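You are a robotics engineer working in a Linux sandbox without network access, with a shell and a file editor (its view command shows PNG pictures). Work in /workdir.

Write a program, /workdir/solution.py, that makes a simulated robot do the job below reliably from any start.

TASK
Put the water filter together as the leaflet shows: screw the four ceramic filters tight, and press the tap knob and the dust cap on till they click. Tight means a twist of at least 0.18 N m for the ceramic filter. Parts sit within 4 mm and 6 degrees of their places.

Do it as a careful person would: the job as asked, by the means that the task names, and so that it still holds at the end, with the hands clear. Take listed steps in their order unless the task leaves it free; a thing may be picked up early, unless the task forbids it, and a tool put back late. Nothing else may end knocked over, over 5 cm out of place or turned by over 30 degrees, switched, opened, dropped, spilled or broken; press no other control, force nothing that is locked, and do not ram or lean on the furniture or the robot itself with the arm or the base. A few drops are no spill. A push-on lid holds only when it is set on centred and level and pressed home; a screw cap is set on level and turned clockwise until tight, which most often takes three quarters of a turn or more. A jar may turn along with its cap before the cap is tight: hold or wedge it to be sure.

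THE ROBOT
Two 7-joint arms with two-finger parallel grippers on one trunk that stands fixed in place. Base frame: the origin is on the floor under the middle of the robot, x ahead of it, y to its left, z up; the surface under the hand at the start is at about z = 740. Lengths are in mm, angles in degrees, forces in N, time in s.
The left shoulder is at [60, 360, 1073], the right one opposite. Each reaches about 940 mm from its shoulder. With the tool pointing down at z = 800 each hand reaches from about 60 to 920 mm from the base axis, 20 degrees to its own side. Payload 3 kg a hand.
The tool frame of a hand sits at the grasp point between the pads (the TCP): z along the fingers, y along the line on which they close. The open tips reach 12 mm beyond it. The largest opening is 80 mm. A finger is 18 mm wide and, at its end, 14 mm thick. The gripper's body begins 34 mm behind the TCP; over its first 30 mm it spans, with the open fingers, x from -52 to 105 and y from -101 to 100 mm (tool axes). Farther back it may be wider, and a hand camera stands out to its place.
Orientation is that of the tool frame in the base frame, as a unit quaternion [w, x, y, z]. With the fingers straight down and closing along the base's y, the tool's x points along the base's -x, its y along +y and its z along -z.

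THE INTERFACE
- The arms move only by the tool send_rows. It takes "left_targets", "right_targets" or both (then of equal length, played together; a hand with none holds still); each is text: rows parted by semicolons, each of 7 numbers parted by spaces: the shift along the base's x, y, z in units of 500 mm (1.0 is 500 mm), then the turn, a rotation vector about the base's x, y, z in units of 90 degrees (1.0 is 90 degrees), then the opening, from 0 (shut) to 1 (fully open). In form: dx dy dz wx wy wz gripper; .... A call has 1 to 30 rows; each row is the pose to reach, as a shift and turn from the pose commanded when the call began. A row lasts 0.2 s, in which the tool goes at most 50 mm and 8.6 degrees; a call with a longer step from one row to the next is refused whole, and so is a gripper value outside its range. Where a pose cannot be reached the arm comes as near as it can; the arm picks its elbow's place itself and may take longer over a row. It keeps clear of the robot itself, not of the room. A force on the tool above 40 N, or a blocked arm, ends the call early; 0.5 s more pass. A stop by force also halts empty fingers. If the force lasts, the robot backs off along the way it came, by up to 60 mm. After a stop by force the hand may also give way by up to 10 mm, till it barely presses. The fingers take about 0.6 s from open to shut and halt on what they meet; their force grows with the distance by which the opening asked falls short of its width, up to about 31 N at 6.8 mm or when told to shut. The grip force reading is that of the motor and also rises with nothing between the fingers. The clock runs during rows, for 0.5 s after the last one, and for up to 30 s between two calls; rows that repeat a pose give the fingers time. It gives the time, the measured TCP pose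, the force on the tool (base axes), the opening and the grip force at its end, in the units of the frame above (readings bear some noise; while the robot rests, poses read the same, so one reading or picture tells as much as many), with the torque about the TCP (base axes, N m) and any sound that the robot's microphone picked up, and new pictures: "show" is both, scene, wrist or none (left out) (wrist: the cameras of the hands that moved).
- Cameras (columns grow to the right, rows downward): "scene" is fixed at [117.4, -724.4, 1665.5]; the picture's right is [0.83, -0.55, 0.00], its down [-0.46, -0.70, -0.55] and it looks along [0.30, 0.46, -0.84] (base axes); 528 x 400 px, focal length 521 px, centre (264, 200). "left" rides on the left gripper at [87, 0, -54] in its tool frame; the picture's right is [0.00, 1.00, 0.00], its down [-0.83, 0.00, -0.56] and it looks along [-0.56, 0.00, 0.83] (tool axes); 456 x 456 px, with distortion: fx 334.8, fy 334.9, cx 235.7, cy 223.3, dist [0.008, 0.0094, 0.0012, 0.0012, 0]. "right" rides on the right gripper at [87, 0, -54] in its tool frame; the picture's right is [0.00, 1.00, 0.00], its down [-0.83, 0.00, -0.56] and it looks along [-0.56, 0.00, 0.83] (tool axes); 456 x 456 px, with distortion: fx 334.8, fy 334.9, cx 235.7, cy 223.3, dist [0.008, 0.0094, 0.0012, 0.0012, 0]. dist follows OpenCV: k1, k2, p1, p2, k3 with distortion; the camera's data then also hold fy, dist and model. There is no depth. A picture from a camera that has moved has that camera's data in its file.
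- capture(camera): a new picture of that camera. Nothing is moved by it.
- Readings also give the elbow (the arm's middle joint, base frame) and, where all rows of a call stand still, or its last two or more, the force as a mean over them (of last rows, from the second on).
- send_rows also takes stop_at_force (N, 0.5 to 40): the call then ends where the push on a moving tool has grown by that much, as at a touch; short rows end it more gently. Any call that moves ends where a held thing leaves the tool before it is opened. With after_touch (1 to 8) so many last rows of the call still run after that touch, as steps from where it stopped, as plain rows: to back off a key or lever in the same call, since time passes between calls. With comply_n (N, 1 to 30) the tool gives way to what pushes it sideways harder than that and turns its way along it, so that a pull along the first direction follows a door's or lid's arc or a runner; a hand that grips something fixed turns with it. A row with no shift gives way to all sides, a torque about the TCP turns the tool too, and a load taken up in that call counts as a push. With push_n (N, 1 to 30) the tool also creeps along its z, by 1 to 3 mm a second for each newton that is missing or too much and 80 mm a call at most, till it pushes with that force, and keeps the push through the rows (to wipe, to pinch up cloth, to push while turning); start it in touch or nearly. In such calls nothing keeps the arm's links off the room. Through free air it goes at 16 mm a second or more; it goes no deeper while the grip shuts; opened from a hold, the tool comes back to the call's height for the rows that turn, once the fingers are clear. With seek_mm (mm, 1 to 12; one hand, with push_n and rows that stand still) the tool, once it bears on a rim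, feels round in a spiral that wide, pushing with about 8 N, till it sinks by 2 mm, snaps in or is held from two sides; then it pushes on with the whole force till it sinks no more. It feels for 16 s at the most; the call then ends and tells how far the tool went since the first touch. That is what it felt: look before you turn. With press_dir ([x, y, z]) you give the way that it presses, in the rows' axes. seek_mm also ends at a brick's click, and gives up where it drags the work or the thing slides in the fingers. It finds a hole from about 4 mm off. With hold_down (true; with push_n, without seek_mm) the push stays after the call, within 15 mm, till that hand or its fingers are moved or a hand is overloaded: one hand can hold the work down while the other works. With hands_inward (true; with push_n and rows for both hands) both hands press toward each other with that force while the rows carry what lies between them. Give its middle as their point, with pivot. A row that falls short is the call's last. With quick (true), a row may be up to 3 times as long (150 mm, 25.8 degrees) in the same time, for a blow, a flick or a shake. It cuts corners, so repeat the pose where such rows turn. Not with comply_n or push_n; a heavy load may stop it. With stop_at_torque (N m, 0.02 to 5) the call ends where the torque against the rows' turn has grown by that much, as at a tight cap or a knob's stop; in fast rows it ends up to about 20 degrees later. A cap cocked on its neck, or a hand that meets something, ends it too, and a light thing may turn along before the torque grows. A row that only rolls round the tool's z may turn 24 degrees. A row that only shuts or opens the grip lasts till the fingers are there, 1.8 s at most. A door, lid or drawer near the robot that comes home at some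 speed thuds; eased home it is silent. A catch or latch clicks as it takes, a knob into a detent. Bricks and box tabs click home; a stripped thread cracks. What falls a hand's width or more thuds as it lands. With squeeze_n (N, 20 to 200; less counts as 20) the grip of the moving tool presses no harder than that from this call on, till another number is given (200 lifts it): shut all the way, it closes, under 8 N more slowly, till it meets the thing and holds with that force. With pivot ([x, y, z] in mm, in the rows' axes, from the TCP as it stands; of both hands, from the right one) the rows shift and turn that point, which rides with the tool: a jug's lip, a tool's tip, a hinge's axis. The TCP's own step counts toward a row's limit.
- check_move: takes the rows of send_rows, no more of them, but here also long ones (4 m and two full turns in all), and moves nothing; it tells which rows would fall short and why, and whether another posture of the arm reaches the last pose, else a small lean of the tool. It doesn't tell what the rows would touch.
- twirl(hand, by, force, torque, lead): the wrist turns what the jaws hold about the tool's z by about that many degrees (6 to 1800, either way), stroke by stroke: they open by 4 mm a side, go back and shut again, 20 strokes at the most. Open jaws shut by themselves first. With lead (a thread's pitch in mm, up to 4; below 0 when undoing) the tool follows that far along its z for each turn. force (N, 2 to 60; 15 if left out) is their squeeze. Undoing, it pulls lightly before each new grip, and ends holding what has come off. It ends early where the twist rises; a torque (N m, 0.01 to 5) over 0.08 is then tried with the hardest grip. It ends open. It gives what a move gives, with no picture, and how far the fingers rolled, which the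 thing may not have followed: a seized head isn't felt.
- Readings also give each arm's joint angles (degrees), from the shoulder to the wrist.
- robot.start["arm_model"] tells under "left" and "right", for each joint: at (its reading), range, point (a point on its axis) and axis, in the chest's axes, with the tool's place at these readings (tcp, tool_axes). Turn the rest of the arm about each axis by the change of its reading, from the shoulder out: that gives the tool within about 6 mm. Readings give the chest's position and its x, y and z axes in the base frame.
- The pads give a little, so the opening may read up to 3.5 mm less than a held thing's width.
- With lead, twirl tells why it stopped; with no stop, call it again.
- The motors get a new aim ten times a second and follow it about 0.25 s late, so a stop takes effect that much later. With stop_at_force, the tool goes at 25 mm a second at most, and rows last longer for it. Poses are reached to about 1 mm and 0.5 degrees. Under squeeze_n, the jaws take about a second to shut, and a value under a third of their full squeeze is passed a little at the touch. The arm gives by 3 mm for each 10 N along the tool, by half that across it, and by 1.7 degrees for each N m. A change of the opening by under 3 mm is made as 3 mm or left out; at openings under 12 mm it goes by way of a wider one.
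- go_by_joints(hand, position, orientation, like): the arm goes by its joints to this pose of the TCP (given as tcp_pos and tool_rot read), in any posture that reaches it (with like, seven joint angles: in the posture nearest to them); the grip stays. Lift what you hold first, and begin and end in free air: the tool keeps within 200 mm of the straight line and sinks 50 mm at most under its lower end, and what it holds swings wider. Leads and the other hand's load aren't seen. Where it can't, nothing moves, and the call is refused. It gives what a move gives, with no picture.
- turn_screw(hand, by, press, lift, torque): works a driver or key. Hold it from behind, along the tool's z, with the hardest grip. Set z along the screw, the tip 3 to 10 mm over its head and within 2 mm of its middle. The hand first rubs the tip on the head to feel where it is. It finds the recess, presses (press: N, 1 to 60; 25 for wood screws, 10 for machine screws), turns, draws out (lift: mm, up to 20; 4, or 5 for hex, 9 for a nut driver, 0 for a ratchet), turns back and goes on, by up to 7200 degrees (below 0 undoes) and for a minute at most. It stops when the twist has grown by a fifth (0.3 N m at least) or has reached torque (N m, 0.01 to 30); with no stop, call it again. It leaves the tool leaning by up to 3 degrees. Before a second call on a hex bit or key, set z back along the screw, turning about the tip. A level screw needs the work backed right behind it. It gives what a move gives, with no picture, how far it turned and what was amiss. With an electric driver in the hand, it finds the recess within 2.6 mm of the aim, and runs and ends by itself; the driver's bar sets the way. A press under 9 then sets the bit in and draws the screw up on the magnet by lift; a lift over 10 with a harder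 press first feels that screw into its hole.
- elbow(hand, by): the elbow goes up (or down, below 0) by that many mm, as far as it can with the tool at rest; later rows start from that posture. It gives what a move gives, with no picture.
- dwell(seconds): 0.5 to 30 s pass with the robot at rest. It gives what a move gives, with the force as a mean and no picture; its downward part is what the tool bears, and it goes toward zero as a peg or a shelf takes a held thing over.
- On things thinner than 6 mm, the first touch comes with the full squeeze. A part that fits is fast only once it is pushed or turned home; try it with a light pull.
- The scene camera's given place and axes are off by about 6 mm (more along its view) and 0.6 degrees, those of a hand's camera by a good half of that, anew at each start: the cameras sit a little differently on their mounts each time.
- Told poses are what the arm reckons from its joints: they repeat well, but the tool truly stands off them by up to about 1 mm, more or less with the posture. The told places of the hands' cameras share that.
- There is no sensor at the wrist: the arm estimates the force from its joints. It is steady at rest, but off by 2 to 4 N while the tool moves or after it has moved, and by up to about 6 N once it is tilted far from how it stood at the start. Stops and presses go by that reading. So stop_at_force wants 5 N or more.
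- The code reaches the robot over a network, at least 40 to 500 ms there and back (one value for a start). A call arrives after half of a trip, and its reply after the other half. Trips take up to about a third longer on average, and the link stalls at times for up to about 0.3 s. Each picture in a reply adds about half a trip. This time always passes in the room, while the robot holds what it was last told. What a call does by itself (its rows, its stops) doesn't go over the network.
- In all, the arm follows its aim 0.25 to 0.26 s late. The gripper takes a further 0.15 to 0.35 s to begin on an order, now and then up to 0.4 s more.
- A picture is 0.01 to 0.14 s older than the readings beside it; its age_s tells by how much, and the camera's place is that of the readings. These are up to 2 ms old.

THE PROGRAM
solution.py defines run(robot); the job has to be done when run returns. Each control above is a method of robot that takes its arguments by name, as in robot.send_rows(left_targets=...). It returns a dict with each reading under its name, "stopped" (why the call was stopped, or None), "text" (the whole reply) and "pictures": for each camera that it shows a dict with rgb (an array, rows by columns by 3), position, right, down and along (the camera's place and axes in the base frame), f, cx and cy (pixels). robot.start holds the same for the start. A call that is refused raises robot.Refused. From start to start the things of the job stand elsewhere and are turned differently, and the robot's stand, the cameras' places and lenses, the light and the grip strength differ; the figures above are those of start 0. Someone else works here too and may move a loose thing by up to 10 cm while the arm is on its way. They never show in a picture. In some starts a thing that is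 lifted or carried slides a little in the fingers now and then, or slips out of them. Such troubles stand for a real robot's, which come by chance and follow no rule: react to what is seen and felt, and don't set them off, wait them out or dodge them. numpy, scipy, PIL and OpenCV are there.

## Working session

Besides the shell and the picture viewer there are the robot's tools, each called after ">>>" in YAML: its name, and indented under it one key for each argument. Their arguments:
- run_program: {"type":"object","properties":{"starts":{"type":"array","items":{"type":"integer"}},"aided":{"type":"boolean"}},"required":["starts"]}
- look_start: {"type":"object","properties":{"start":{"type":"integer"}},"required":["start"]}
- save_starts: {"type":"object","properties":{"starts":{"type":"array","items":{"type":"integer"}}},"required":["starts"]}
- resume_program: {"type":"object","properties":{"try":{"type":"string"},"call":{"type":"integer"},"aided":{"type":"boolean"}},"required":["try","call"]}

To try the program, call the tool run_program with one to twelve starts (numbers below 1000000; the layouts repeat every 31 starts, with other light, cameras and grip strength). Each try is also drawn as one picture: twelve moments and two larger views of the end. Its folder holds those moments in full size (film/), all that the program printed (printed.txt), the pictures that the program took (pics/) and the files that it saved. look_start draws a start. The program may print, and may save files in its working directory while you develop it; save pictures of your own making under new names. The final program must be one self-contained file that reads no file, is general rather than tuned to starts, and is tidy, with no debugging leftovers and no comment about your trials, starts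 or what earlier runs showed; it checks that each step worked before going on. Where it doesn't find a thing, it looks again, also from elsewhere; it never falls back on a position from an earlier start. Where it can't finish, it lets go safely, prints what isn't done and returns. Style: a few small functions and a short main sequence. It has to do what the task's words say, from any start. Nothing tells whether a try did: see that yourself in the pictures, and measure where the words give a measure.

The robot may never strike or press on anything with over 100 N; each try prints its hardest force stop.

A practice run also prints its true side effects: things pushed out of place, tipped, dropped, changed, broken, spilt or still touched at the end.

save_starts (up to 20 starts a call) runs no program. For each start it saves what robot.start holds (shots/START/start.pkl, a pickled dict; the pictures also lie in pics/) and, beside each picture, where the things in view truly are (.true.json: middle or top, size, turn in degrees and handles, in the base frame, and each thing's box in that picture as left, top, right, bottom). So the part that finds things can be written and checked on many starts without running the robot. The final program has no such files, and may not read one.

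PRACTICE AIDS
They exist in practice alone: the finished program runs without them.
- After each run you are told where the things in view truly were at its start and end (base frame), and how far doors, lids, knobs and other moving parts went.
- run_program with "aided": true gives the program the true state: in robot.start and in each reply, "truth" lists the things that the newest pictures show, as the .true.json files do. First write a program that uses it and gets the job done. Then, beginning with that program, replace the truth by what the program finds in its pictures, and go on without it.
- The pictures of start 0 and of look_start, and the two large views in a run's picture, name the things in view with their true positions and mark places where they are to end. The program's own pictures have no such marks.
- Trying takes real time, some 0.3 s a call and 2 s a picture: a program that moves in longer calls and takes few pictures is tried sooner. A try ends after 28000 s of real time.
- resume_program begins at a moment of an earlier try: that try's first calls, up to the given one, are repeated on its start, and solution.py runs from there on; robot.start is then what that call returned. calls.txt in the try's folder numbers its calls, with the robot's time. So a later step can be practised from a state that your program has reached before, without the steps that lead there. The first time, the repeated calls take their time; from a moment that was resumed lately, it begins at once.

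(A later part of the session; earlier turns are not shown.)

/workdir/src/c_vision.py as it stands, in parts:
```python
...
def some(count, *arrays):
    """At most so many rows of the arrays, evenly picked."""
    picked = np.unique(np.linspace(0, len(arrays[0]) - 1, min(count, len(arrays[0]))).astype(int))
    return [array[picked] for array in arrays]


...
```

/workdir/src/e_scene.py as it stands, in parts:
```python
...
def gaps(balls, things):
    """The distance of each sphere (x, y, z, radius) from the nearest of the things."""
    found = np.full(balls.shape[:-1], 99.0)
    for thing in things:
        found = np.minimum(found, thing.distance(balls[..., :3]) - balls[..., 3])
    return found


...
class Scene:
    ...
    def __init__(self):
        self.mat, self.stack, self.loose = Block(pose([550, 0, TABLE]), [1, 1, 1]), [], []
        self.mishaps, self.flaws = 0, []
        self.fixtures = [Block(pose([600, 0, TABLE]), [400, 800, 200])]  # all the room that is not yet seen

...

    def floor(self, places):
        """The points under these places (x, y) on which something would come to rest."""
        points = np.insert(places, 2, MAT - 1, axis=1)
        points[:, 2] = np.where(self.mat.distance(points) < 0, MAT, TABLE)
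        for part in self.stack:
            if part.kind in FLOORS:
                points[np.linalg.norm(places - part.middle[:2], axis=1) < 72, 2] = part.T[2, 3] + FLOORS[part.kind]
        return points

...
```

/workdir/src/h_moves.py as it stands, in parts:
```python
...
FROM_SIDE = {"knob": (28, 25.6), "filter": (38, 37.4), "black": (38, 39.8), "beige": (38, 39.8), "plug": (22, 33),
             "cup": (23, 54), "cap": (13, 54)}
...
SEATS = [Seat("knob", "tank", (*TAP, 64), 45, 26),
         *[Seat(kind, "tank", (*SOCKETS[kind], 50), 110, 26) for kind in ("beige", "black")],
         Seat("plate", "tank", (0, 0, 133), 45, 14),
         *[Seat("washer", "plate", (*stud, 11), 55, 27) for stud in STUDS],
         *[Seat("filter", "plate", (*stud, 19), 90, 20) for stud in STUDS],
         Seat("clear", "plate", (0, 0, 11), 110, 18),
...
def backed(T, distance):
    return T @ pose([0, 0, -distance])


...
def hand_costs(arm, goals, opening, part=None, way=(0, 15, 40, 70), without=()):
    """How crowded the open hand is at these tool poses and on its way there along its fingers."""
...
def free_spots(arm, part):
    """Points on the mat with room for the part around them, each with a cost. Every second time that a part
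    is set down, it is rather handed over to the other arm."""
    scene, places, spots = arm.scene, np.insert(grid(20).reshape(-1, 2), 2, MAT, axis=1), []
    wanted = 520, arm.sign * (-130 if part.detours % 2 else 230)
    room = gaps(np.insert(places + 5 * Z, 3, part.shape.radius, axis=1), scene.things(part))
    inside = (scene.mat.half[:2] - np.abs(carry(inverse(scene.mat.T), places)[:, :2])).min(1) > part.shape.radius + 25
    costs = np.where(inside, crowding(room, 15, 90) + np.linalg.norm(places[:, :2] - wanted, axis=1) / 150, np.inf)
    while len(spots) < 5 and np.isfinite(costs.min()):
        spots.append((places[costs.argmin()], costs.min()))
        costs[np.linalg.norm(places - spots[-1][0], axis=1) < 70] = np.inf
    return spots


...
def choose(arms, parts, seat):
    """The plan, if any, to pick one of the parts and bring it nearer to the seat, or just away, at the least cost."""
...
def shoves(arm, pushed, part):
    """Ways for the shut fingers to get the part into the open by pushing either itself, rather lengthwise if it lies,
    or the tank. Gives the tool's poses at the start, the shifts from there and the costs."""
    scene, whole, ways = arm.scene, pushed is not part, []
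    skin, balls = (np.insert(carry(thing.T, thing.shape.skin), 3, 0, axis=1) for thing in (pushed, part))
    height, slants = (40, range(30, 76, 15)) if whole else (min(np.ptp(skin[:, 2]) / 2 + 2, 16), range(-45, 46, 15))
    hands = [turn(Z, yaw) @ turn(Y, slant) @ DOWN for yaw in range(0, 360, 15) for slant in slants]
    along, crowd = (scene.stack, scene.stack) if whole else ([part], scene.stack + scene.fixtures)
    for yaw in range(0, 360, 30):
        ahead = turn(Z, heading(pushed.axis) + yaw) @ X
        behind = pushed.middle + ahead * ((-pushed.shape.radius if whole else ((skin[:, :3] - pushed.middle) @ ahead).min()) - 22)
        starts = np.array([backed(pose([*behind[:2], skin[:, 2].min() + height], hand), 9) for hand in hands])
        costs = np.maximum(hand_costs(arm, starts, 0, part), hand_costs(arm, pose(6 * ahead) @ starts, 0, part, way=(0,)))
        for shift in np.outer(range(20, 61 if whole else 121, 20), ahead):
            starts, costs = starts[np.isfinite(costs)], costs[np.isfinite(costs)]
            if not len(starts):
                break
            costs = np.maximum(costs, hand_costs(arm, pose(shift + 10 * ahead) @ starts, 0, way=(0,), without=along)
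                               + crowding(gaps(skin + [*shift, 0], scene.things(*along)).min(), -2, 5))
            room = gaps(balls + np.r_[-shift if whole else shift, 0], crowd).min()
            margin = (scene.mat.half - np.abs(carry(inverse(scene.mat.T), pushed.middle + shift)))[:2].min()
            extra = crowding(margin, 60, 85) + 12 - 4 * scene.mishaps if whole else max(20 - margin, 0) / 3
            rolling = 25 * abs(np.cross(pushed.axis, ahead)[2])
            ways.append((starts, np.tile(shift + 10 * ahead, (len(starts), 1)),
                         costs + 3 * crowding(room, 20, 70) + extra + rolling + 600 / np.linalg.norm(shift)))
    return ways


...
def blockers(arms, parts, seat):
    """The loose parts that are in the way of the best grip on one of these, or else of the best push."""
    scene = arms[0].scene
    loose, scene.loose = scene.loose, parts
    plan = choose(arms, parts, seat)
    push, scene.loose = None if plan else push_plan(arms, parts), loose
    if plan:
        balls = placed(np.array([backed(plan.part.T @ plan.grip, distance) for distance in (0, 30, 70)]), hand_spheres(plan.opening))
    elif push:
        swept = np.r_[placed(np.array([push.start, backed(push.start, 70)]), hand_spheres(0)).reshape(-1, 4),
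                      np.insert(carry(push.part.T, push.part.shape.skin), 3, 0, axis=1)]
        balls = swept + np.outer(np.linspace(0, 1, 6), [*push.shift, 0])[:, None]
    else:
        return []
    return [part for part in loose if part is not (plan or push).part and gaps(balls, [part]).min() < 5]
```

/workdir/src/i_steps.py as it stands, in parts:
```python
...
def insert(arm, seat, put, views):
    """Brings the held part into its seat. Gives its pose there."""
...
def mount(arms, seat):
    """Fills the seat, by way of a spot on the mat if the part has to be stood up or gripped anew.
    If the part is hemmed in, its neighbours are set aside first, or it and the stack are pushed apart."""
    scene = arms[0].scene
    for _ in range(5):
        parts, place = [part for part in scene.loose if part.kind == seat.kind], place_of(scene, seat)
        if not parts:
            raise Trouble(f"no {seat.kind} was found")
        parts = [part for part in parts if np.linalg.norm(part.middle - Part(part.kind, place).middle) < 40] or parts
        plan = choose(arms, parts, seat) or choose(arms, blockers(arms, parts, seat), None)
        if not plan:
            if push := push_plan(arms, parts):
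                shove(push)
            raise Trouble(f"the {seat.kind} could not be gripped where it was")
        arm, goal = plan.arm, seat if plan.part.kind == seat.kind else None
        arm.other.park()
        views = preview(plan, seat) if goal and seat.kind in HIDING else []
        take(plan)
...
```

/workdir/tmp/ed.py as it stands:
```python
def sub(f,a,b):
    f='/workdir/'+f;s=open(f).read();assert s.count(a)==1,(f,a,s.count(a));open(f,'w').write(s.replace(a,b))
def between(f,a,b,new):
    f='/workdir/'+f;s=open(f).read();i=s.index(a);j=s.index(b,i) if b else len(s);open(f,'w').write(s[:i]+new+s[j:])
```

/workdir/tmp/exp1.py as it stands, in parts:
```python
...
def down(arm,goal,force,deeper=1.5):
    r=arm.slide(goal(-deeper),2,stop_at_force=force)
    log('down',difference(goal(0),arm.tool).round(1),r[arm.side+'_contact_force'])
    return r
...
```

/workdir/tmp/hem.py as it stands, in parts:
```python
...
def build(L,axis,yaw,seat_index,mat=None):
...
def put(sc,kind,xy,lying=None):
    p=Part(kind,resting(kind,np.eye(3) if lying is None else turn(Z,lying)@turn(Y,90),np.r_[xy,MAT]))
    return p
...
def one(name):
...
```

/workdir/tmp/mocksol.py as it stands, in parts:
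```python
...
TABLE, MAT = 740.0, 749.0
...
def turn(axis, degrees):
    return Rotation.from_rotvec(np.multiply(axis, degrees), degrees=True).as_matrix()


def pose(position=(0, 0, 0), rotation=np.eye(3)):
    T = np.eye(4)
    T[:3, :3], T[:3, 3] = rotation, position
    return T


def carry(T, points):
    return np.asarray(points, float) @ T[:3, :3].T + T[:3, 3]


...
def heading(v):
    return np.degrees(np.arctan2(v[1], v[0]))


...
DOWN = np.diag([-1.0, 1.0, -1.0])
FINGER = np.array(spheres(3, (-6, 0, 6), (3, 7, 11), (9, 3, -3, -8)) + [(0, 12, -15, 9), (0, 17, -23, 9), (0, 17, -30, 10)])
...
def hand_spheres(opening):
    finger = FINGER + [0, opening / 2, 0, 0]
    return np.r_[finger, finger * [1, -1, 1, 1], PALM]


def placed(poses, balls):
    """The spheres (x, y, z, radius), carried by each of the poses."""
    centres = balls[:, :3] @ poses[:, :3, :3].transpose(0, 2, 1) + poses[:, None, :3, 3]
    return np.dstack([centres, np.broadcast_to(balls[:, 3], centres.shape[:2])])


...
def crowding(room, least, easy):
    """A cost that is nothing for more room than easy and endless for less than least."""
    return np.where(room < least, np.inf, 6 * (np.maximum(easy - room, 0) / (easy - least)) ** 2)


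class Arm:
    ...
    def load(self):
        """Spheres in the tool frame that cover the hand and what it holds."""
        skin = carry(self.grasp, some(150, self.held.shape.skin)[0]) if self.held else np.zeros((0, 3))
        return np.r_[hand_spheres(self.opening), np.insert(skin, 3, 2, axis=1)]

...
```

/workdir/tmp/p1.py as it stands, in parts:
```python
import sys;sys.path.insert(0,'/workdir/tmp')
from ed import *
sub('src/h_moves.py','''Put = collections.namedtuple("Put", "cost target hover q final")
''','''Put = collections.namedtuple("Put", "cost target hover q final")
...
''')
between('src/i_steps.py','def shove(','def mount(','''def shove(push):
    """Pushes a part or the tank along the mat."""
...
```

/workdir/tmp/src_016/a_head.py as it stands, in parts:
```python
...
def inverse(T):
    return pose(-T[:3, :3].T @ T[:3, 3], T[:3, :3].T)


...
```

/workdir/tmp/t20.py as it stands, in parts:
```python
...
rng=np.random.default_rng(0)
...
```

```bash
cd /workdir; cat runs/053_start323/log.txt | cut -c1-200
```

```text
   0 [('tank', 540, 119, 817), ('plate', 643, 387, 769), ('lid', 382, 428, 761), ('clear', 575, 604, 796), ('filter', 525, -126, 768), ('filter', 426, -56, 768), ('filter', 632, -289, 766), ('filter',
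   0 leaflet [[[707.0, 16.0, 741.0], [697.0, -434.0, 741.0]]]
   0 TROUBLE injected
v0v1v2v3   3 base tank 0.11 [12.4 10.5  3.4 -0.   0.   3.9]
   9 tank [-180.  180.   -0.] [0.57 0.6  0.08]
  12 == ('knob', 'tank', (98, 0, 64)) wall 70 call 63
  17 push tank [480.  61. 819.] 26.6 right [426. 151. 794.] [ 36. -60.   0.]
  23 plan black [335.  63. 789.] 11.0 1.85 left 0.0 [ 19.  -9.  29. 155.   8.  34.  46.]
v4  23 look black 0.77 0.77 [ 0.7  0.  -0.2 -0.   0.  -0. ]
v5  23 look black 0.69 0.63 [ 0.1 -0.2 -0.   0.  -0.   0. ]
  23 gripped 17.2 18 [-0.2  0.   0.6]
v6  24 grasp black 0.72 [-0.1 -0.1 -2.  -0.1 -0.   0. ] opening 17.2
  24 put 9.18 False [520. 230. 749.] [  5.   9.  10. 142.  -3.  30.  52.]
v7  25 grasp black 0.8 [ 0.2  0.1 -0.3  0.   0.1 -0. ] opening 17.2
  25   call 78 send_rows {'stop_at_force': 8} | stopped in row 12 (left hand): the force on the tool changed by as much as was asked; the comma [] [0.8, 0.1, 0.4] [519.5 230.  824.5]
  25 down [-0.2  0.2  1.2  0.  -0.1 -0.1]
  30 push tank [480.  61. 819.] 26.76 right [426. 151. 794.] [ 36. -60.   0.]
  37 plan cup [382. 205. 763.] 12.73 1.61 right 0.0 [ 54.  32.   7. 104.  -5.  43. -14.]
v8  38 look cup 0.77 0.77 [ 1.7 -1.9 -0.5 -0.  -0.  -0. ]
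v9  39 look cup 0.73 0.64 [ 0.1  0.5 -0.9  0.  -0.   0. ]
  39 gripped 52.8 54 [-0.2 -0.   0.1]
v10  39 grasp cup 0.56 [-0.1  0.  -0.7 -0.1 -0.1 -0. ] opening 52.8
  39 put 10.86 False [ 420. -190.  749.] [ 14.   7.  10. 156.  -5.  17. -19.]
v11  41 grasp cup 0.54 [-0.1  0.1  0.  -0.2 -0.  -0. ] opening 52.8
  41 down [-0.6  0.6 -1.1  0.2  0.   0. ]
  46 push tank [480.  61. 819.] 26.76 right [426. 151. 794.] [ 36. -60.   0.]
  51 plan washer [568. -22. 753.] 17.68 6.81 right 12.0 [  14.   36.   19.  101.   -5.   54. -141.]
v12  51 look washer 0.87 0.87 [ 0.9 -0.4 -0.2  0.   0.  -0. ]
v13  52 look washer 0.87 0.84 [-0.7  0.1 -1.   0.   0.   0. ]
  52 gripped 28.6 29.8 [0.5 0.  0.7]
v14  52 grasp washer 0.75 [-0.  -0.  -0.2 -0.  -0.1  0. ] opening 28.6
  52 put 10.92 False [ 520. -210.  749.] [  -7.   20.   22.  139.   11.   25. -110.]
v15  53 grasp washer 0.79 [-0.   0.  -0.1 -0.  -0.   0. ] opening 28.6
  53 down [-0.3 -0.2 -1.4 -0.1  0.  -0.1]
  57 push tank [480.  61. 819.] 26.95 left [432. 151. 794.] [ 36. -60.   0.]
  60 plan black [520. 230. 789.] 20.18 1.93 right 0.0 [ 42.  47.  14.  73. -12.  62. -62.]
v16  61 look black 0.64 0.64 [ 0.3 -1.8 -0.4  0.   0.   0. ]
v17  61 look black 0.6 0.58 [ 0.1  0.3 -0.3  0.   0.  -0. ]
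  61 gripped 17.4 18 [-0.3 -0.   0.6]
v18  61 grasp black 0.58 [ 0.1 -0.5  0.   0.3  0.   0. ] opening 17.4
  61 put 18.23 False [500. 250. 749.] [ 41.  52.  20.  71. -18.  60. -87.]
v19  62 grasp black 0.7 [ 0.  -0.1 -2.8  0.1  0.  -0. ] opening 17.4
  62 down [ 0.3 -0.3  0.7 -0.1 -0.  -0. ]
  67 push tank [480.  61. 819.] 26.67 right [426. 151. 794.] [ 36. -60.   0.]
  69 plan black [500. 250. 789.] 26.7 1.08 left 0.0 [ 18.  -1.  -4. 146.  -0.  35. -46.]
v20  71 look black 0.73 0.73 [ 0.3  1.  -0.3 -0.   0.  -0. ]
v21  71 look black 0.66 0.6 [ 0.2 -0.1 -0.4 -0.   0.  -0. ]
  71 gripped 17.2 18 [-0.3 -0.   0.5]
v22  71 grasp black 0.71 [ 0.  -0.5 -1.4  0.3 -0.   0. ] opening 17.2
  71 put 25.08 False [520. 230. 749.] [   2.    9.   13.  142.   -4.   29. -102.]
v23  72 grasp black 0.72 [ 0.1 -0.1 -0.4  0.1  0.   0. ] opening 17.2
  72 down [-0.2  0.2  1.1 -0.   0.2 -0.1]
  72 TROUBLE no grip brings the knob to its seat
v24v25v26v27  76 base tank 0.66 [ 0.2  0.1 -0.7  0.   0.   0.1]
  77 turn [ 0.1  0.1  0.  -0.   0.  -0. ]
  79 == ('knob', 'tank', (98, 0, 64)) wall 266 call 171
  84 push tank [480.  61. 818.] 23.91 right [398. 125. 793.] [ 56. -42.   0.]
  89 push tank [480.  61. 818.] 24.1 right [398. 125. 793.] [ 56. -42.   0.]
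  91 TROUBLE the knob could not be gripped where it was
v28v29v30v31 100 base tank 0.65 [ -0.7  -0.9  -0.1  -0.    0.  -10.7]
 101 turn [-0.   0.   0.4 -0.  -0.   0. ]
v32v33v34v35v36v37v38v39v40v41 115 base tank 0.53 [ 1.6 -1.9 -0.8 -0.   0.   0. ]
 115 turn [ 0.  -0.1  0.4  0.   0.   0.1]
 127 == ('knob', 'tank', (98, 0, 64)) wall 358 call 224
 129 plan knob [389.  72. 762.] 10.6 3.77 right 56.0 [ 51.  39.  15.  96. -29.  76. -23.]
v42v43 133 base tank 0.59 [ 0.2 -0.3  0.1 -0.   0.  -0. ]
 133 turn [-0.   0.   0.2 -0.  -0.  -0.2]
v44 134 look knob 0.73 0.79 [ 1.4 -1.9 -3.4  1.1  0.3 -0.3]
v45 134 look knob 0.64 0.61 [-0.2 -0.  -0.2 -0.3 -0.  -0.6]
 134 gripped 24.7 25.6 [-0.2  0.  -0.7]
v46 135 grasp knob 0.62 [ 0.1 -0.2 -0.4  0.  -0.  -0. ] opening 24.7
 135 put 6.92 True [432.  42. 812.] [129.  64. -71. 122.   7.  47. 100.]
v47 137 grasp knob 0.57 [-0.6  0.   0.7  0.   0.  -0. ] opening 24.7
 138 base tank 0.59 [ 0.2 -0.1 -0.1 -0.   0.   0.1]
 139 turn [-0.   0.   0.1 -0.   0.  -0.1]
v48 139 grasp knob 0.56 [ 0.   0.1 -0.  -0.   0.   0. ] opening 24.7
 140 base tank 0.54 [-0.2  0.1  0.  -0.   0.   0.1]
 141 turn [-0.   0.   0.1 -0.   0.  -0.1]
 141   call 257 send_rows {'stop_at_force': 10} | stopped in row 14 (right hand): the force on the tool changed by as much as was asked; the comm [] [3.4, -0.9, 0.3] [428.5  45.3 846.7]
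 141 down [ 1.2 -0.2  4.   0.  -0.4  0.3] 0.3
 141   call 258 send_rows {'stop_at_force': 26} | stopped in row 11 (right hand): the force on the tool changed by as much as was asked; the comm [] [1.6, -1.4, 1.2] [428.   45.6 846.6]
v49v50 142 inspect knob 0.62 [-2.4  2.   2.2 -1.7 -0.8  0.1]
 142 TROUBLE the knob does not sit as it should
 143   REFUSED go_by_joints [135.0, 60.0, -71.0, 113.0, 4.0, 62.0, 105.0] -> [137.0, 58.0, -73.0, 113.0, 2.0, 64.0, 104.0] [342.0, 119.0, 953.0] the right arm refused: it found no way there; nothing m
 144   REFUSED go_by_joints [135.0, 60.0, -71.0, 113.0, 4.0, 62.0, 105.0] -> [132.0, 48.0, -67.0, 113.0, -11.0, 65.0, 113.0] [342.0, 119.0, 953.0] the right arm refused: it found no way there; nothing
 145   REFUSED go_by_joints [135.0, 60.0, -71.0, 113.0, 4.0, 62.0, 105.0] -> [132.0, 48.0, -67.0, 113.0, -11.0, 65.0, 113.0] [342.0, 119.0, 953.0] the right arm refused: it found no way there; nothing
v51v52v53v54 151 base tank 0.71 [-2.5  0.9 -0.1  0.   0.  -0.7]
 152 turn [-0.  -0.   0.   0.  -0.  -0.2]
v55v56v57v58v59v60v61v62v63v64 167 base tank 0.58 [ 0.6 -1.5  0.  -0.   0.  -0.4]
 167 turn [-0.1 -0.1  0.2  0.  -0.   0.2]
 185 == ('knob', 'tank', (98, 0, 64)) wall 481 call 305
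 190 plan knob [430.  42. 830.] 6.9 2.59 right 42.0 [ 56.  20.  10. 120. -51.  65. -47.]
v65v66 193 base tank 0.62 [ 0.5  0.4 -0.1 -0.   0.   0.1]
 194 turn [ 0.  -0.1 -0.3  0.   0.   0. ]
v67 195 look knob 0.7 0.77 [ 0.5  0.8 -1.2  1.1  0.6 -0. ]
v68 195 look knob 0.67 0.64 [ 0.4 -0.1  1.  -0.6 -1.2  0. ]
 195 gripped 25.2 25.6 [-0.2 -0.   0.5]
 195   call 321 send_rows {'stop_at_force': 26} | stopped in row 13 (right hand): the force on the tool changed by as much as was asked; the comm [] [3.7, 0.5, 2.0] [428.   44.8 844.4]
v69v70 196 inspect knob 0.7 [ 0.1  0.4  0.   0.  -0.   0. ]
 196   call 330 send_rows {'stop_at_force': 26} | stopped in row 13 (right hand): the force on the tool changed by as much as was asked; the comm ['heard: snap'] [-0.8, 0.5, 1.8] [428.4  45.3 861.6]
 196 end 331
```

View /workdir/runs/053_start323/film.png

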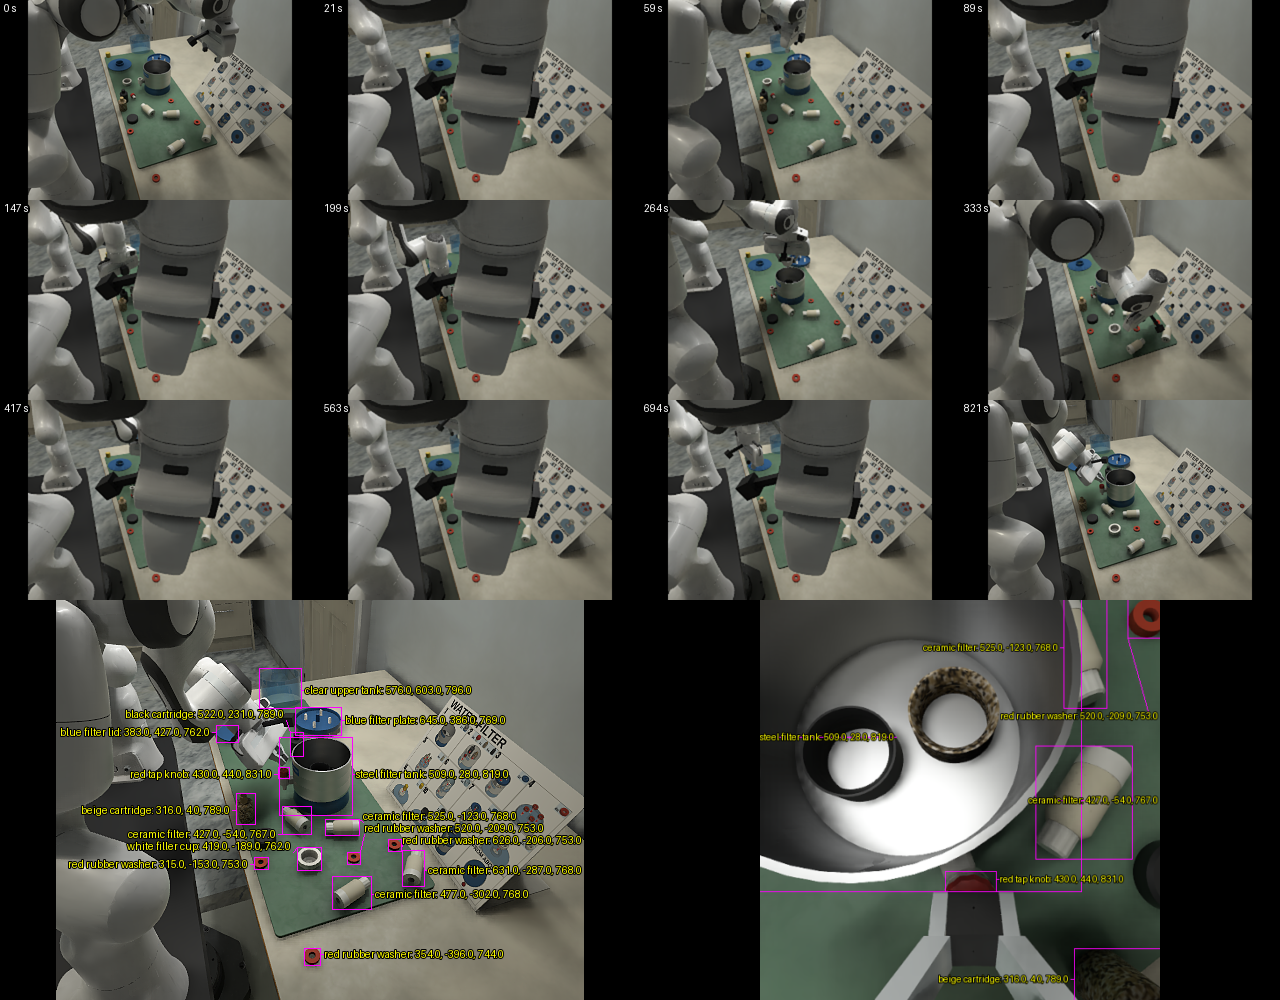

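```bash
cd /workdir && grep -n "def some" -A6 src/c_vision.py && cat > tmp/p2.py <<'EOF'
import sys;sys.path.insert(0,'/workdir/tmp')
from ed import *
sub('src/e_scene.py','''        self.mishaps, self.flaws = 0, []
''','''        self.mishaps, self.flaws, self.reserved = 0, [], np.zeros((0, 4))  # reserved: spheres that are to stay free
''')
sub('src/h_moves.py','''    inside = (scene.mat.half[:2] - np.abs(carry(inverse(scene.mat.T), places)[:, :2])).min(1) > part.shape.radius + 25
    costs = np.where(inside, crowding(room, 15, 90) + np.linalg.norm(places[:, :2] - wanted, axis=1) / 150, np.inf)
''','''    for x, y, z, radius in scene.reserved:
        if z - radius < MAT + part.shape.height:
            room = np.minimum(room, np.linalg.norm(places[:, :2] - (x, y), axis=1) - radius - part.shape.radius)
    inside = scene.margin(places) > part.shape.radius + 25
    costs = np.where(inside, crowding(room, 15, 90) + np.linalg.norm(places[:, :2] - wanted, axis=1) / 150, np.inf)
''')
sub('src/e_scene.py','''    def floor(self, places):''','''    def margin(self, points):
        """How far inside the mat's edge the points are."""
        return (self.mat.half - np.abs(carry(inverse(self.mat.T), points)))[..., :2].min(-1)

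    def floor(self, places):''')
sub('src/h_moves.py','''            room = gaps(balls + np.r_[-shift if whole else shift, 0], crowd).min()
            margin = (scene.mat.half - np.abs(carry(inverse(scene.mat.T), pushed.middle + shift)))[:2].min()
''','''            room, margin = gaps(balls + np.r_[-shift if whole else shift, 0], crowd).min(), scene.margin(pushed.middle + shift)
''')
sub('src/h_moves.py','''np.insert(carry(push.part.T, push.part.shape.skin), 3, 0, axis=1)]''','''np.insert(carry(push.part.T, some(400, push.part.shape.skin)[0]), 3, 3, axis=1)]''')
sub('src/h_moves.py','''    return [part for part in loose if part is not (plan or push).part and gaps(balls, [part]).min() < 5]''','''    scene.reserved = balls.reshape(-1, 4)
    return [part for part in loose if part is not (plan or push).part and gaps(balls, [part]).min() < 5]''')
sub('src/h_moves.py','''or else of the best push."""''','''or else of the best push.
    That way is kept free from now on."""''')
sub('src/i_steps.py','''        plan = choose(arms, parts, seat) or''','''        scene.reserved = scene.reserved[:0]
        plan = choose(arms, parts, seat) or''')
sub('src/h_moves.py','''kept free from now on."""''','''kept free when one of them is set down."""''')
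EOF
python tmp/p2.py && export OMP_NUM_THREADS=1 OPENBLAS_NUM_THREADS=1 && (V=1 timeout 250 python tmp/hem.py 33 > tmp/h1.txt 2>&1 & timeout 250 python tmp/hem.py 323_0 323_180 324b > tmp/h2.txt 2>&1; wait; cut -c1-200 tmp/h1.txt tmp/h2.txt)
```

```text
18:def some(count, *arrays):
19-    """At most so many rows of the arrays, evenly picked."""
20-    picked = np.unique(np.linspace(0, len(arrays[0]) - 1, min(count, len(arrays[0]))).astype(int))
21-    return [array[picked] for array in arrays]
22-
23-
24-def sectors(directions):
     plan plug [547. -19. 766.] 22.173815410597076 7.106823801463123 right 89.99999999999999 [-20.  41.  48. 116.  -9.  39. -93.]
     put 15.066991609133954 False [ 529. -245.  766.] [ 12.  17.   3. 141.  -3.  22. -12.]
     plan plug [ 520. -230.  766.] 31.91680789827996 2.0525684621422995 left 89.99999999999999 [51. 50.  2. 75. -2. 55. -7.]
     put 29.86423943613766 False [ 469. -185.  766.] [ 51.  39.   3. 101.  -3.  40.  -6.]
     plan plug [ 460. -170.  766.] 44.59738946499431 1.9254033566070867 right 64.0 [ 26.  11.  10. 143. -47.  39. -43.]
     put 42.67198610838722 False [ 505. -239.  766.] [ 16.  27.   2. 121.  -7.  58.  -7.]
     plan plug [ 520. -230.  766.] 59.72956055345082 1.1213218201619526 right 72.0 [ 15.  22.   3. 122.  -6.  54.  -8.]
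     put 58.608238733288864 False [380. 172. 766.] [ 57.  44.   6.  90. -14.  63. -20.]
     plan plug [380. 190. 766.] 72.73285345052402 2.0328633796111553 right 72.0 [ 58.  45.   6.  82. -13.  70. -20.]
     put 70.69999007091286 False [ 505. -239.  766.] [ 15.  23.   2. 127.  -7.  47.  -8.]
     plan plug [ 520. -230.  766.] 88.45920817376111 1.5795844358970574 right 72.0 [  8.  22.  10. 122.  -9.  54.  -6.]
     put 86.87323831640055 False [380. 172. 766.] [ 69.  44.  -8.  90.  -3.  62. -26.]
     plan plug [380. 190. 766.] 101.4849880101399 2.4677227009457643 right 72.0 [ 69.  45.  -8.  83.  -3.  69. -26.]
     put 98.86758545493892 False [ 505. -239.  766.] [ 15.  23.   2. 127.  -7.  47.  -8.]
     plan plug [ 520. -230.  766.] 116.01325766895793 1.2967248712192827 right 72.0 [ 26.  22.  -8. 122.  -1.  54. -12.]
     put 114.97752261982703 False [380. 172. 766.] [ 49.  45.  16.  90. -22.  65. -15.]
     plan plug [380. 190. 766.] 129.63715541257932 2.464242989816446 right 72.0 [ 50.  46.  17.  82. -21.  71. -16.]
     put 126.93058729428735 False [ 505. -239.  766.] [  7.  23.   9. 127. -11.  48.  -5.]
     plan plug [ 520. -230.  766.] 144.23080525804153 1.1874933871289692 right 72.0 [ 26.  22.  -8. 122.  -1.  54. -12.]
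     put 142.79509239125292 False [395. 181. 766.] [ 49.  38.  16. 104. -40.  47. -59.]
     plan plug [380. 190. 766.] 38.525000223248036 35.342438635972506 left 56.0 [  48.   -8.  -24.  168.  143.   17. -144.]
     put 3.4582928814535934 False [460. 330. 749.] [  6.  34.  -9. 114.  17.  89.   5.]
     plan plug [460. 330. 766.] 2.5986719354185768 2.062940018431063 left 0.0 [ 12.  -2.  -8. 156.  -1.  26. -85.]
     put 0.5109282486794133 True [ 543.  102. 1001.] [ 26.  -1.   3. 117.   0.  64.  -2.]
ok 33 plug r120 az92 ax60 n['cap'] m2 ['move plug', 'move plug', 'move plug', 'move plug', 'move plug', 'move plug', 'move plug', 'move plug', 'move plug', 'move plug', 'move plug'] 79s
ok 323_0 knob r92 az-6 ax173 n['black', 'beige', 'plate'] m2 ['move washer', 'push tank 61@90 s59 c32', 'move black', 'move cup', 'push knob 61@180 s29 c21'] 68s
ok 323_180 knob r92 az-6 ax6 n['black', 'beige', 'plate'] m1 ['move black', 'move cup', 'move washer', 'push tank 61@90 s59 c31'] 59s
ok 324b filter r99 az-65 ax112 n['cup', 'plug', 'lid'] m1 ['move plug', 'move cup', 'push filter 121@29 s29 c28', 'move filter'] 58s
```

```bash
cd /workdir && python - <<'EOF'
import json,glob,collections
c=collections.Counter()
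for f in glob.glob('shots/*/pics/*scene*.true.json'):
    d=json.load(open(f));d=d if isinstance(d,list) else d.get('things',d)
    for t in d:
        if 'plug' in t['name'] or 'cartridge' in t['name']: c[t['name'],round(t.get('tilt',0)/90)]+=1
print(c)
EOF
cat > tmp/hem2.py <<'EOF'
import sys;sys.path.insert(0,'/workdir/tmp')
import hem
from hem import *
def case(name):
    kind,n=name.split('_');rng=np.random.default_rng(int(n));i=[s.kind for s in SEATS].index(kind)
    sc,arms=build(int(n)%31,(rng.uniform(500,570),rng.uniform(-80,120)),180,i)
    while 1:
        p=put(sc,kind,(rng.uniform(340,620),rng.uniform(-300,400)),rng.uniform(0,360))
        if np.linalg.norm((p.middle-sc.stack[0].middle)[:2])>170 and sc.margin(p.middle)>30: break
    sc.loose=[p];return sc,arms,SEATS[i]
hem.case=case
for n in sys.argv[1:]: hem.one(n)
EOF
export OMP_NUM_THREADS=1 OPENBLAS_NUM_THREADS=1; (timeout 100 python tmp/hem2.py plug_1 plug_2 plug_3 plug_4 > tmp/h1.txt 2>&1 & timeout 100 python tmp/hem2.py plug_5 plug_6 plug_7 plug_8 > tmp/h2.txt 2>&1; wait; cut -c1-200 tmp/h1.txt tmp/h2.txt)
```

```text
Counter({('black cartridge', 0): 30, ('beige cartridge', 0): 30, ('yellow felt plug', 0): 26, ('yellow felt plug', 1): 2, ('beige cartridge', 1): 1, ('black cartridge', 1): 1})
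ok plug_1 plug r297 az-58 ax9 n[] m0 ['move plug'] 8s
ok plug_5 plug r195 az68 ax131 n[] m0 ['move plug', 'move plug'] 12s
```

```bash
cd /workdir && cat > tmp/hem3.py <<'EOF'
import sys;sys.path.insert(0,'/workdir/tmp')
from hem import *
sc,arms=build(2,(540,100),180,15);arm=arms[0]
for kind in ('plug','black','filter'):
  p=put(sc,kind,(480,-200),0);u=put(sc,kind,(480,-200))
  rolls=(0,180);turns=np.array([pose(rotation=turn(Z, heading(p.T[2, :2]) + roll)) for roll in rolls])
  h,w=FROM_SIDE[kind]
  for height in ((22,26,29,32) if kind=='plug' else (38,)):
    out=[]
    for slant in (-72,-64,-56,-48,-42,36,42,48,56,64,72):
      for back in (0,4,7):
        g=backed(pose([0,0,height],turn(Y,slant)@DOWN),back)
        a=hand_costs(arm,p.T@turns@g,w+22,p).min();b=hand_costs(arm,(pose(1.5*Z)@u.T@g)[None],w+9).min()
        if np.isfinite(a+b): out.append('%d/%d:%.1f+%.1f'%(slant,back,a,b))
    print(kind,height,out)
EOF
export OMP_NUM_THREADS=1 OPENBLAS_NUM_THREADS=1; python tmp/hem3.py; grep -l "plug" -r shots/*/pics/*scene*.true.json | while read f; do python - "$f" <<'EOF'
import json,sys
d=json.load(open(sys.argv[1]));d=d if isinstance(d,list) else d.get('things',d)
for t in d:
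    if ('plug' in t['name'] or 'cartridge' in t['name']) and t.get('tilt',0)>45: print(sys.argv[1],t['name'],t['centre'] if 'centre' in t else t)
EOF
done; V=1 timeout 45 python tmp/hem2.py plug_2 | cut -c1-170
```

```text
plug 22 []
plug 26 []
plug 29 []
plug 32 ['64/0:2.6+5.9']
black 38 ['-42/4:4.1+4.9', '-42/7:2.9+3.6', '64/0:2.6+4.0', '64/4:1.2+5.4']
filter 38 ['-42/7:4.9+3.6', '64/0:2.0+4.0', '64/4:0.8+5.4']
shots/24/pics/000_scene.true.json yellow felt plug [314.0, 622.0, 756.0]
shots/4/pics/000_scene.true.json black cartridge [512.0, -505.0, 760.0]
shots/9/pics/000_scene.true.json yellow felt plug [394.0, 571.0, 757.0]
```

```bash
cd /workdir && cat > tmp/hem3.py <<'EOF'
import sys;sys.path.insert(0,'/workdir/tmp')
from hem import *
sc,arms=build(2,(540,100),180,15);arm=arms[0]
kind='plug'
p=put(sc,kind,(480,-200),0);u=put(sc,kind,(480,-200))
rolls=(0,180,-12,12,168,192,-24,24,156,204);turns=np.array([pose(rotation=turn(Z, heading(p.T[2, :2]) + roll)) for roll in rolls])
h,w=FROM_SIDE[kind]
def g2(T,o):
    b=placed(T,hand_spheres(o));G=gaps(b,sc.ground);n=2*len(FINGER);return G[:,:n].min(1),G[:,n:].min(1)
for height in (22,26,30):
  for slant in (-72,-64,-56,-48,-42,-36,36,42,48,52,56,60,64,72):
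    out=[]
    for back in (0,4,7):
        g=backed(pose([0,0,height],turn(Y,slant)@DOWN),back)
        a=hand_costs(arm,p.T@turns@g,w+22,p);b=hand_costs(arm,(pose(1.5*Z)@u.T@g)[None],w+9).min()
        f,q=g2(p.T@turns[:2]@g,w+22);i=np.argmax(q);f2,q2=g2((pose(1.5*Z)@u.T@g)[None],w+9)
        out.append('b%d pick %.1f (%.1f %.1f) put %.1f (%.1f %.1f)'%(back,a.min(),f[i],q[i],b,f2[0],q2[0]))
    print(height,slant,' | '.join(out))
EOF
export OMP_NUM_THREADS=1 OPENBLAS_NUM_THREADS=1; python tmp/hem3.py; ls -d runs/*_start{40,210,303,319,9,24,102,71,133} 2>/dev/null; grep -h "plug" runs/*_start{40,210,102}/log.txt | cut -c1-150 | grep -E "plan|grasp" | head -20
```

```text
22 -72 b0 pick 0.4 (3.1 41.3) put inf (12.0 -57.2) | b4 pick 0.0 (6.9 45.1) put inf (13.2 -56.0) | b7 pick 0.0 (9.7 48.0) put inf (14.2 -55.1)
22 -64 b0 pick 0.4 (2.8 33.4) put inf (11.2 -44.7) | b4 pick 0.0 (6.4 37.0) put inf (12.9 -42.9) | b7 pick 0.0 (9.1 39.7) put inf (14.2 -41.6)
22 -56 b0 pick 0.4 (2.7 24.9) put inf (10.5 -31.0) | b4 pick 0.0 (6.0 28.2) put inf (12.7 -28.8) | b7 pick 0.0 (8.5 30.7) put inf (14.4 -27.9)
22 -48 b0 pick 0.3 (2.8 16.0) put inf (10.0 -25.6) | b4 pick 0.0 (5.8 18.9) put inf (12.7 -22.9) | b7 pick 0.0 (8.0 21.2) put inf (14.7 -20.9)
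22 -42 b0 pick 2.4 (3.0 9.2) put inf (9.8 -14.4) | b4 pick 1.4 (5.7 11.8) put inf (12.8 -11.4) | b7 pick 0.8 (7.7 13.8) put inf (15.0 -9.2)
22 -36 b0 pick inf (3.4 2.3) put inf (9.7 -3.1) | b4 pick 4.9 (5.7 4.7) put inf (12.9 0.2) | b7 pick 3.8 (7.5 6.4) put inf (15.4 2.6)
22 36 b0 pick inf (3.4 -34.5) put 0.0 (9.7 29.7) | b4 pick inf (5.7 -32.1) put 0.0 (12.9 32.9) | b7 pick inf (7.5 -30.3) put 0.0 (15.4 35.3)
22 42 b0 pick inf (3.0 -31.4) put 0.0 (9.8 23.0) | b4 pick inf (5.7 -29.9) put 0.0 (12.8 25.9) | b7 pick inf (7.7 -27.9) put 0.0 (15.0 28.2)
22 48 b0 pick inf (2.8 -21.4) put 0.3 (10.0 16.2) | b4 pick inf (5.8 -18.4) put 0.0 (12.7 18.8) | b7 pick inf (8.0 -16.2) put 0.0 (14.7 20.8)
22 52 b0 pick inf (2.7 -13.8) put 1.5 (10.2 11.6) | b4 pick inf (5.9 -10.7) put 0.7 (12.7 14.1) | b7 pick inf (8.2 -8.3) put 0.3 (14.5 15.9)
22 56 b0 pick inf (2.7 -6.3) put 3.5 (10.5 7.0) | b4 pick inf (6.0 -2.9) put 2.4 (12.7 9.3) | b7 pick inf (8.5 -0.5) put 1.7 (14.4 10.9)
22 60 b0 pick inf (2.7 1.3) put inf (10.8 2.5) | b4 pick 4.8 (6.2 4.8) put 5.0 (12.8 4.5) | b7 pick 3.3 (8.8 7.4) put 4.1 (14.3 6.0)
22 64 b0 pick 2.6 (2.8 8.9) put inf (11.2 -2.0) | b4 pick 1.2 (6.4 12.5) put inf (12.9 -0.2) | b7 pick 0.5 (9.1 15.2) put inf (14.2 1.1)
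22 72 b0 pick 0.4 (3.1 23.7) put inf (12.0 -10.7) | b4 pick 0.0 (6.9 27.5) put inf (13.2 -9.5) | b7 pick 0.0 (9.7 30.4) put inf (14.2 -8.6)
26 -72 b0 pick 0.1 (3.1 41.3) put inf (16.0 -53.2) | b4 pick 0.0 (6.9 45.1) put inf (17.2 -52.0) | b7 pick 0.0 (9.7 48.0) put inf (18.2 -51.1)
26 -64 b0 pick 0.2 (2.8 33.4) put inf (15.2 -40.7) | b4 pick 0.0 (6.4 37.0) put inf (16.9 -38.9) | b7 pick 0.0 (9.1 39.7) put inf (18.2 -37.6)
26 -56 b0 pick 0.1 (2.7 24.9) put inf (14.5 -28.0) | b4 pick 0.0 (6.0 28.2) put inf (16.7 -30.2) | b7 pick 0.0 (8.5 30.7) put inf (18.4 -31.9)
26 -48 b0 pick 0.3 (2.8 16.0) put inf (14.0 -21.6) | b4 pick 0.0 (5.8 18.9) put inf (16.7 -18.9) | b7 pick 0.0 (8.0 21.2) put inf (18.7 -16.9)
26 -42 b0 pick 2.4 (3.0 9.2) put inf (13.8 -10.4) | b4 pick 1.4 (5.7 11.8) put inf (16.8 -7.4) | b7 pick 0.8 (7.7 13.8) put inf (19.0 -5.2)
26 -36 b0 pick inf (3.4 2.3) put inf (13.7 0.9) | b4 pick 4.9 (5.7 4.7) put 5.2 (16.9 4.2) | b7 pick 3.8 (7.5 6.4) put 3.7 (19.4 6.6)
26 36 b0 pick inf (3.4 -34.5) put 0.0 (13.7 33.7) | b4 pick inf (5.7 -32.1) put 0.0 (16.9 36.9) | b7 pick inf (7.5 -30.3) put 0.0 (19.4 39.3)
26 42 b0 pick inf (3.0 -31.4) put 0.0 (13.8 27.0) | b4 pick inf (5.7 -29.9) put 0.0 (16.8 29.9) | b7 pick inf (7.7 -27.9) put 0.0 (19.0 32.2)
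26 48 b0 pick inf (2.8 -21.4) put 0.0 (14.0 20.2) | b4 pick inf (5.8 -18.4) put 0.0 (16.7 22.8) | b7 pick inf (8.0 -16.2) put 0.0 (18.7 24.8)
26 52 b0 pick inf (2.7 -13.8) put 0.4 (14.2 15.6) | b4 pick inf (5.9 -10.7) put 0.1 (16.7 18.1) | b7 pick inf (8.2 -8.3) put 0.0 (18.5 19.9)
26 56 b0 pick inf (2.7 -6.3) put 1.7 (14.5 11.0) | b4 pick inf (6.0 -2.9) put 0.9 (16.7 13.3) | b7 pick inf (8.5 -0.5) put 0.5 (18.4 14.9)
26 60 b0 pick inf (2.7 1.3) put 3.8 (14.8 6.5) | b4 pick 4.8 (6.2 4.8) put 2.7 (16.8 8.5) | b7 pick 3.3 (8.8 7.4) put 2.1 (18.3 10.0)
26 64 b0 pick 2.6 (2.8 8.9) put inf (15.2 2.0) | b4 pick 1.2 (6.4 12.5) put inf (16.9 3.8) | b7 pick 0.5 (9.1 15.2) put inf (18.2 5.1)
26 72 b0 pick 0.1 (3.1 23.7) put inf (16.0 -6.7) | b4 pick 0.0 (6.9 27.5) put inf (17.2 -5.5) | b7 pick 0.0 (9.7 30.4) put inf (18.2 -4.6)
30 -72 b0 pick 0.0 (3.1 41.3) put inf (20.0 -49.2) | b4 pick 0.0 (6.9 45.1) put inf (21.2 -48.0) | b7 pick 0.0 (9.7 48.0) put inf (22.2 -47.1)
30 -64 b0 pick 0.1 (2.8 33.4) put inf (19.2 -36.7) | b4 pick 0.0 (6.4 37.0) put inf (20.9 -34.9) | b7 pick 0.0 (9.1 39.7) put inf (22.2 -33.6)
30 -56 b0 pick 0.0 (2.7 24.9) put inf (18.5 -32.0) | b4 pick 0.0 (6.0 28.2) put inf (20.7 -29.8) | b7 pick 0.0 (8.5 30.7) put inf (22.4 -28.1)
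30 -48 b0 pick 0.3 (2.8 16.0) put inf (18.0 -17.6) | b4 pick 0.0 (5.8 18.9) put inf (20.7 -14.9) | b7 pick 0.0 (8.0 21.2) put inf (22.7 -12.9)
30 -42 b0 pick 2.4 (3.0 9.2) put inf (17.8 -6.4) | b4 pick 1.4 (5.7 11.8) put inf (20.8 -3.4) | b7 pick 0.8 (7.7 13.8) put inf (23.0 -1.2)
30 -36 b0 pick inf (3.4 2.3) put 4.7 (17.7 4.9) | b4 pick 4.9 (5.7 4.7) put 2.9 (20.9 8.2) | b7 pick 3.8 (7.5 6.4) put 1.8 (23.4 10.6)
30 36 b0 pick inf (3.4 -34.5) put 0.0 (17.7 37.7) | b4 pick inf (5.7 -32.1) put 0.0 (20.9 40.9) | b7 pick inf (7.5 -30.3) put 0.0 (23.4 43.3)
30 42 b0 pick inf (3.0 -31.4) put 0.0 (17.8 31.0) | b4 pick inf (5.7 -29.9) put 0.0 (20.8 33.9) | b7 pick inf (7.7 -27.9) put 0.0 (23.0 36.2)
30 48 b0 pick inf (2.8 -21.4) put 0.0 (18.0 24.2) | b4 pick inf (5.8 -18.4) put 0.0 (20.7 26.8) | b7 pick inf (8.0 -16.2) put 0.0 (22.7 28.8)
30 52 b0 pick inf (2.7 -13.8) put 0.0 (18.2 19.6) | b4 pick inf (5.9 -10.7) put 0.0 (20.7 22.1) | b7 pick inf (8.2 -8.3) put 0.0 (22.5 23.9)
30 56 b0 pick inf (2.7 -6.3) put 0.5 (18.5 15.0) | b4 pick inf (6.0 -2.9) put 0.2 (20.7 17.3) | b7 pick inf (8.5 -0.5) put 0.0 (22.4 18.9)
30 60 b0 pick inf (2.7 1.3) put 1.9 (18.8 10.5) | b4 pick 4.8 (6.2 4.8) put 1.2 (20.8 12.5) | b7 pick 3.3 (8.8 7.4) put 0.7 (22.3 14.0)
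30 64 b0 pick 2.6 (2.8 8.9) put inf (19.2 6.0) | b4 pick 1.2 (6.4 12.5) put inf (20.9 7.8) | b7 pick 0.5 (9.1 15.2) put inf (22.2 9.1)
30 72 b0 pick 0.0 (3.1 23.7) put inf (20.0 -2.7) | b4 pick 0.0 (6.9 27.5) put inf (21.2 -1.5) | b7 pick 0.0 (9.7 30.4) put inf (22.2 -0.6)
runs/007_start40
runs/009_start40
runs/025_start40
runs/030_start102
runs/036_start210
runs/040_start303
runs/044_start319
 119 plan plug [394. 571. 757.] 18.14 2.98 left 90.0 [  8.   3. -38. 158.   5.  20.  53.]
v65 120 grasp plug 0.21 [-0.   0.  -0.1  0.   0.   0. ] opening 19.0
v66 122 grasp plug 0.21 [ 0.   0.  -0.1  0.   0.   0. ] opening 18.6
 130 plan plug [520. 250. 766.] 15.77 7.92 left 64.0 [-72.  31.  59. 154. -59.  -1.  12.]
v72 131 grasp plug 0.14 [-2.6 -0.1 -4.3  0.1 -3.6 -0. ] opening 19.4
v73 133 grasp plug 0.04 [ 0. -0. -0.  0.  0. -0.] opening 19.4
 140 plan plug [602. 251. 767.] 1.61 1.04 left 0.0 [ -5.  19.  16. 127.  -9.  36. -31.]
v79 141 grasp plug 0.08 [-0. -0. -0.  0.  0. -0.] opening 19.0
v80 143 grasp plug 0.06 [ 0.  -0.  -0.1  0.   0.  -0. ] opening 19.0
 162 plan plug [519. 249. 767.] 1.68 1.21 left 0.0 [ 18.   7.  -4. 143.   1.  30.  60.]
v96 163 grasp plug 0.06 [ 0.  -0.   0.5  0.   0.  -0. ] opening 19.0
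v97 164 grasp plug 0.06 [ 0.  -0.   0.5  0.   0.  -0. ] opening 19.0
 184 plan plug [519. 248. 767.] 1.53 1.19 left 0.0 [-13.   8.  26. 143.  -7.  30. -67.]
v113 185 grasp plug 0.07 [ 0.  -0.   0.7  0.  -0.  -0. ] opening 19.0
v114 186 grasp plug 0.14 [-0.  -0.  -0.5  0.  -0.  -0. ] opening 19.0
 205 plan plug [519. 250. 767.] 1.86 1.26 left 0.0 [  7.   8.   6. 143.  -2.  30. -36.]
v130 206 grasp plug 0.06 [ 0.  -0.   0.6  0.   0.  -0. ] opening 19.0
v131 207 grasp plug 0.03 [ 0.   0.   0.8 -0.   0.   0. ] opening 18.6
 226 plan plug [600. 249. 767.] 2.35 1.57 left 0.0 [ -0.  18.  12. 127.  -6.  35.  51.]
v147 228 grasp plug 0.1 [-0.  -0.  -0.1  0.   0.  -0. ] opening 16.7grep: runs/*_start102/log.txt: No such file or directory
```

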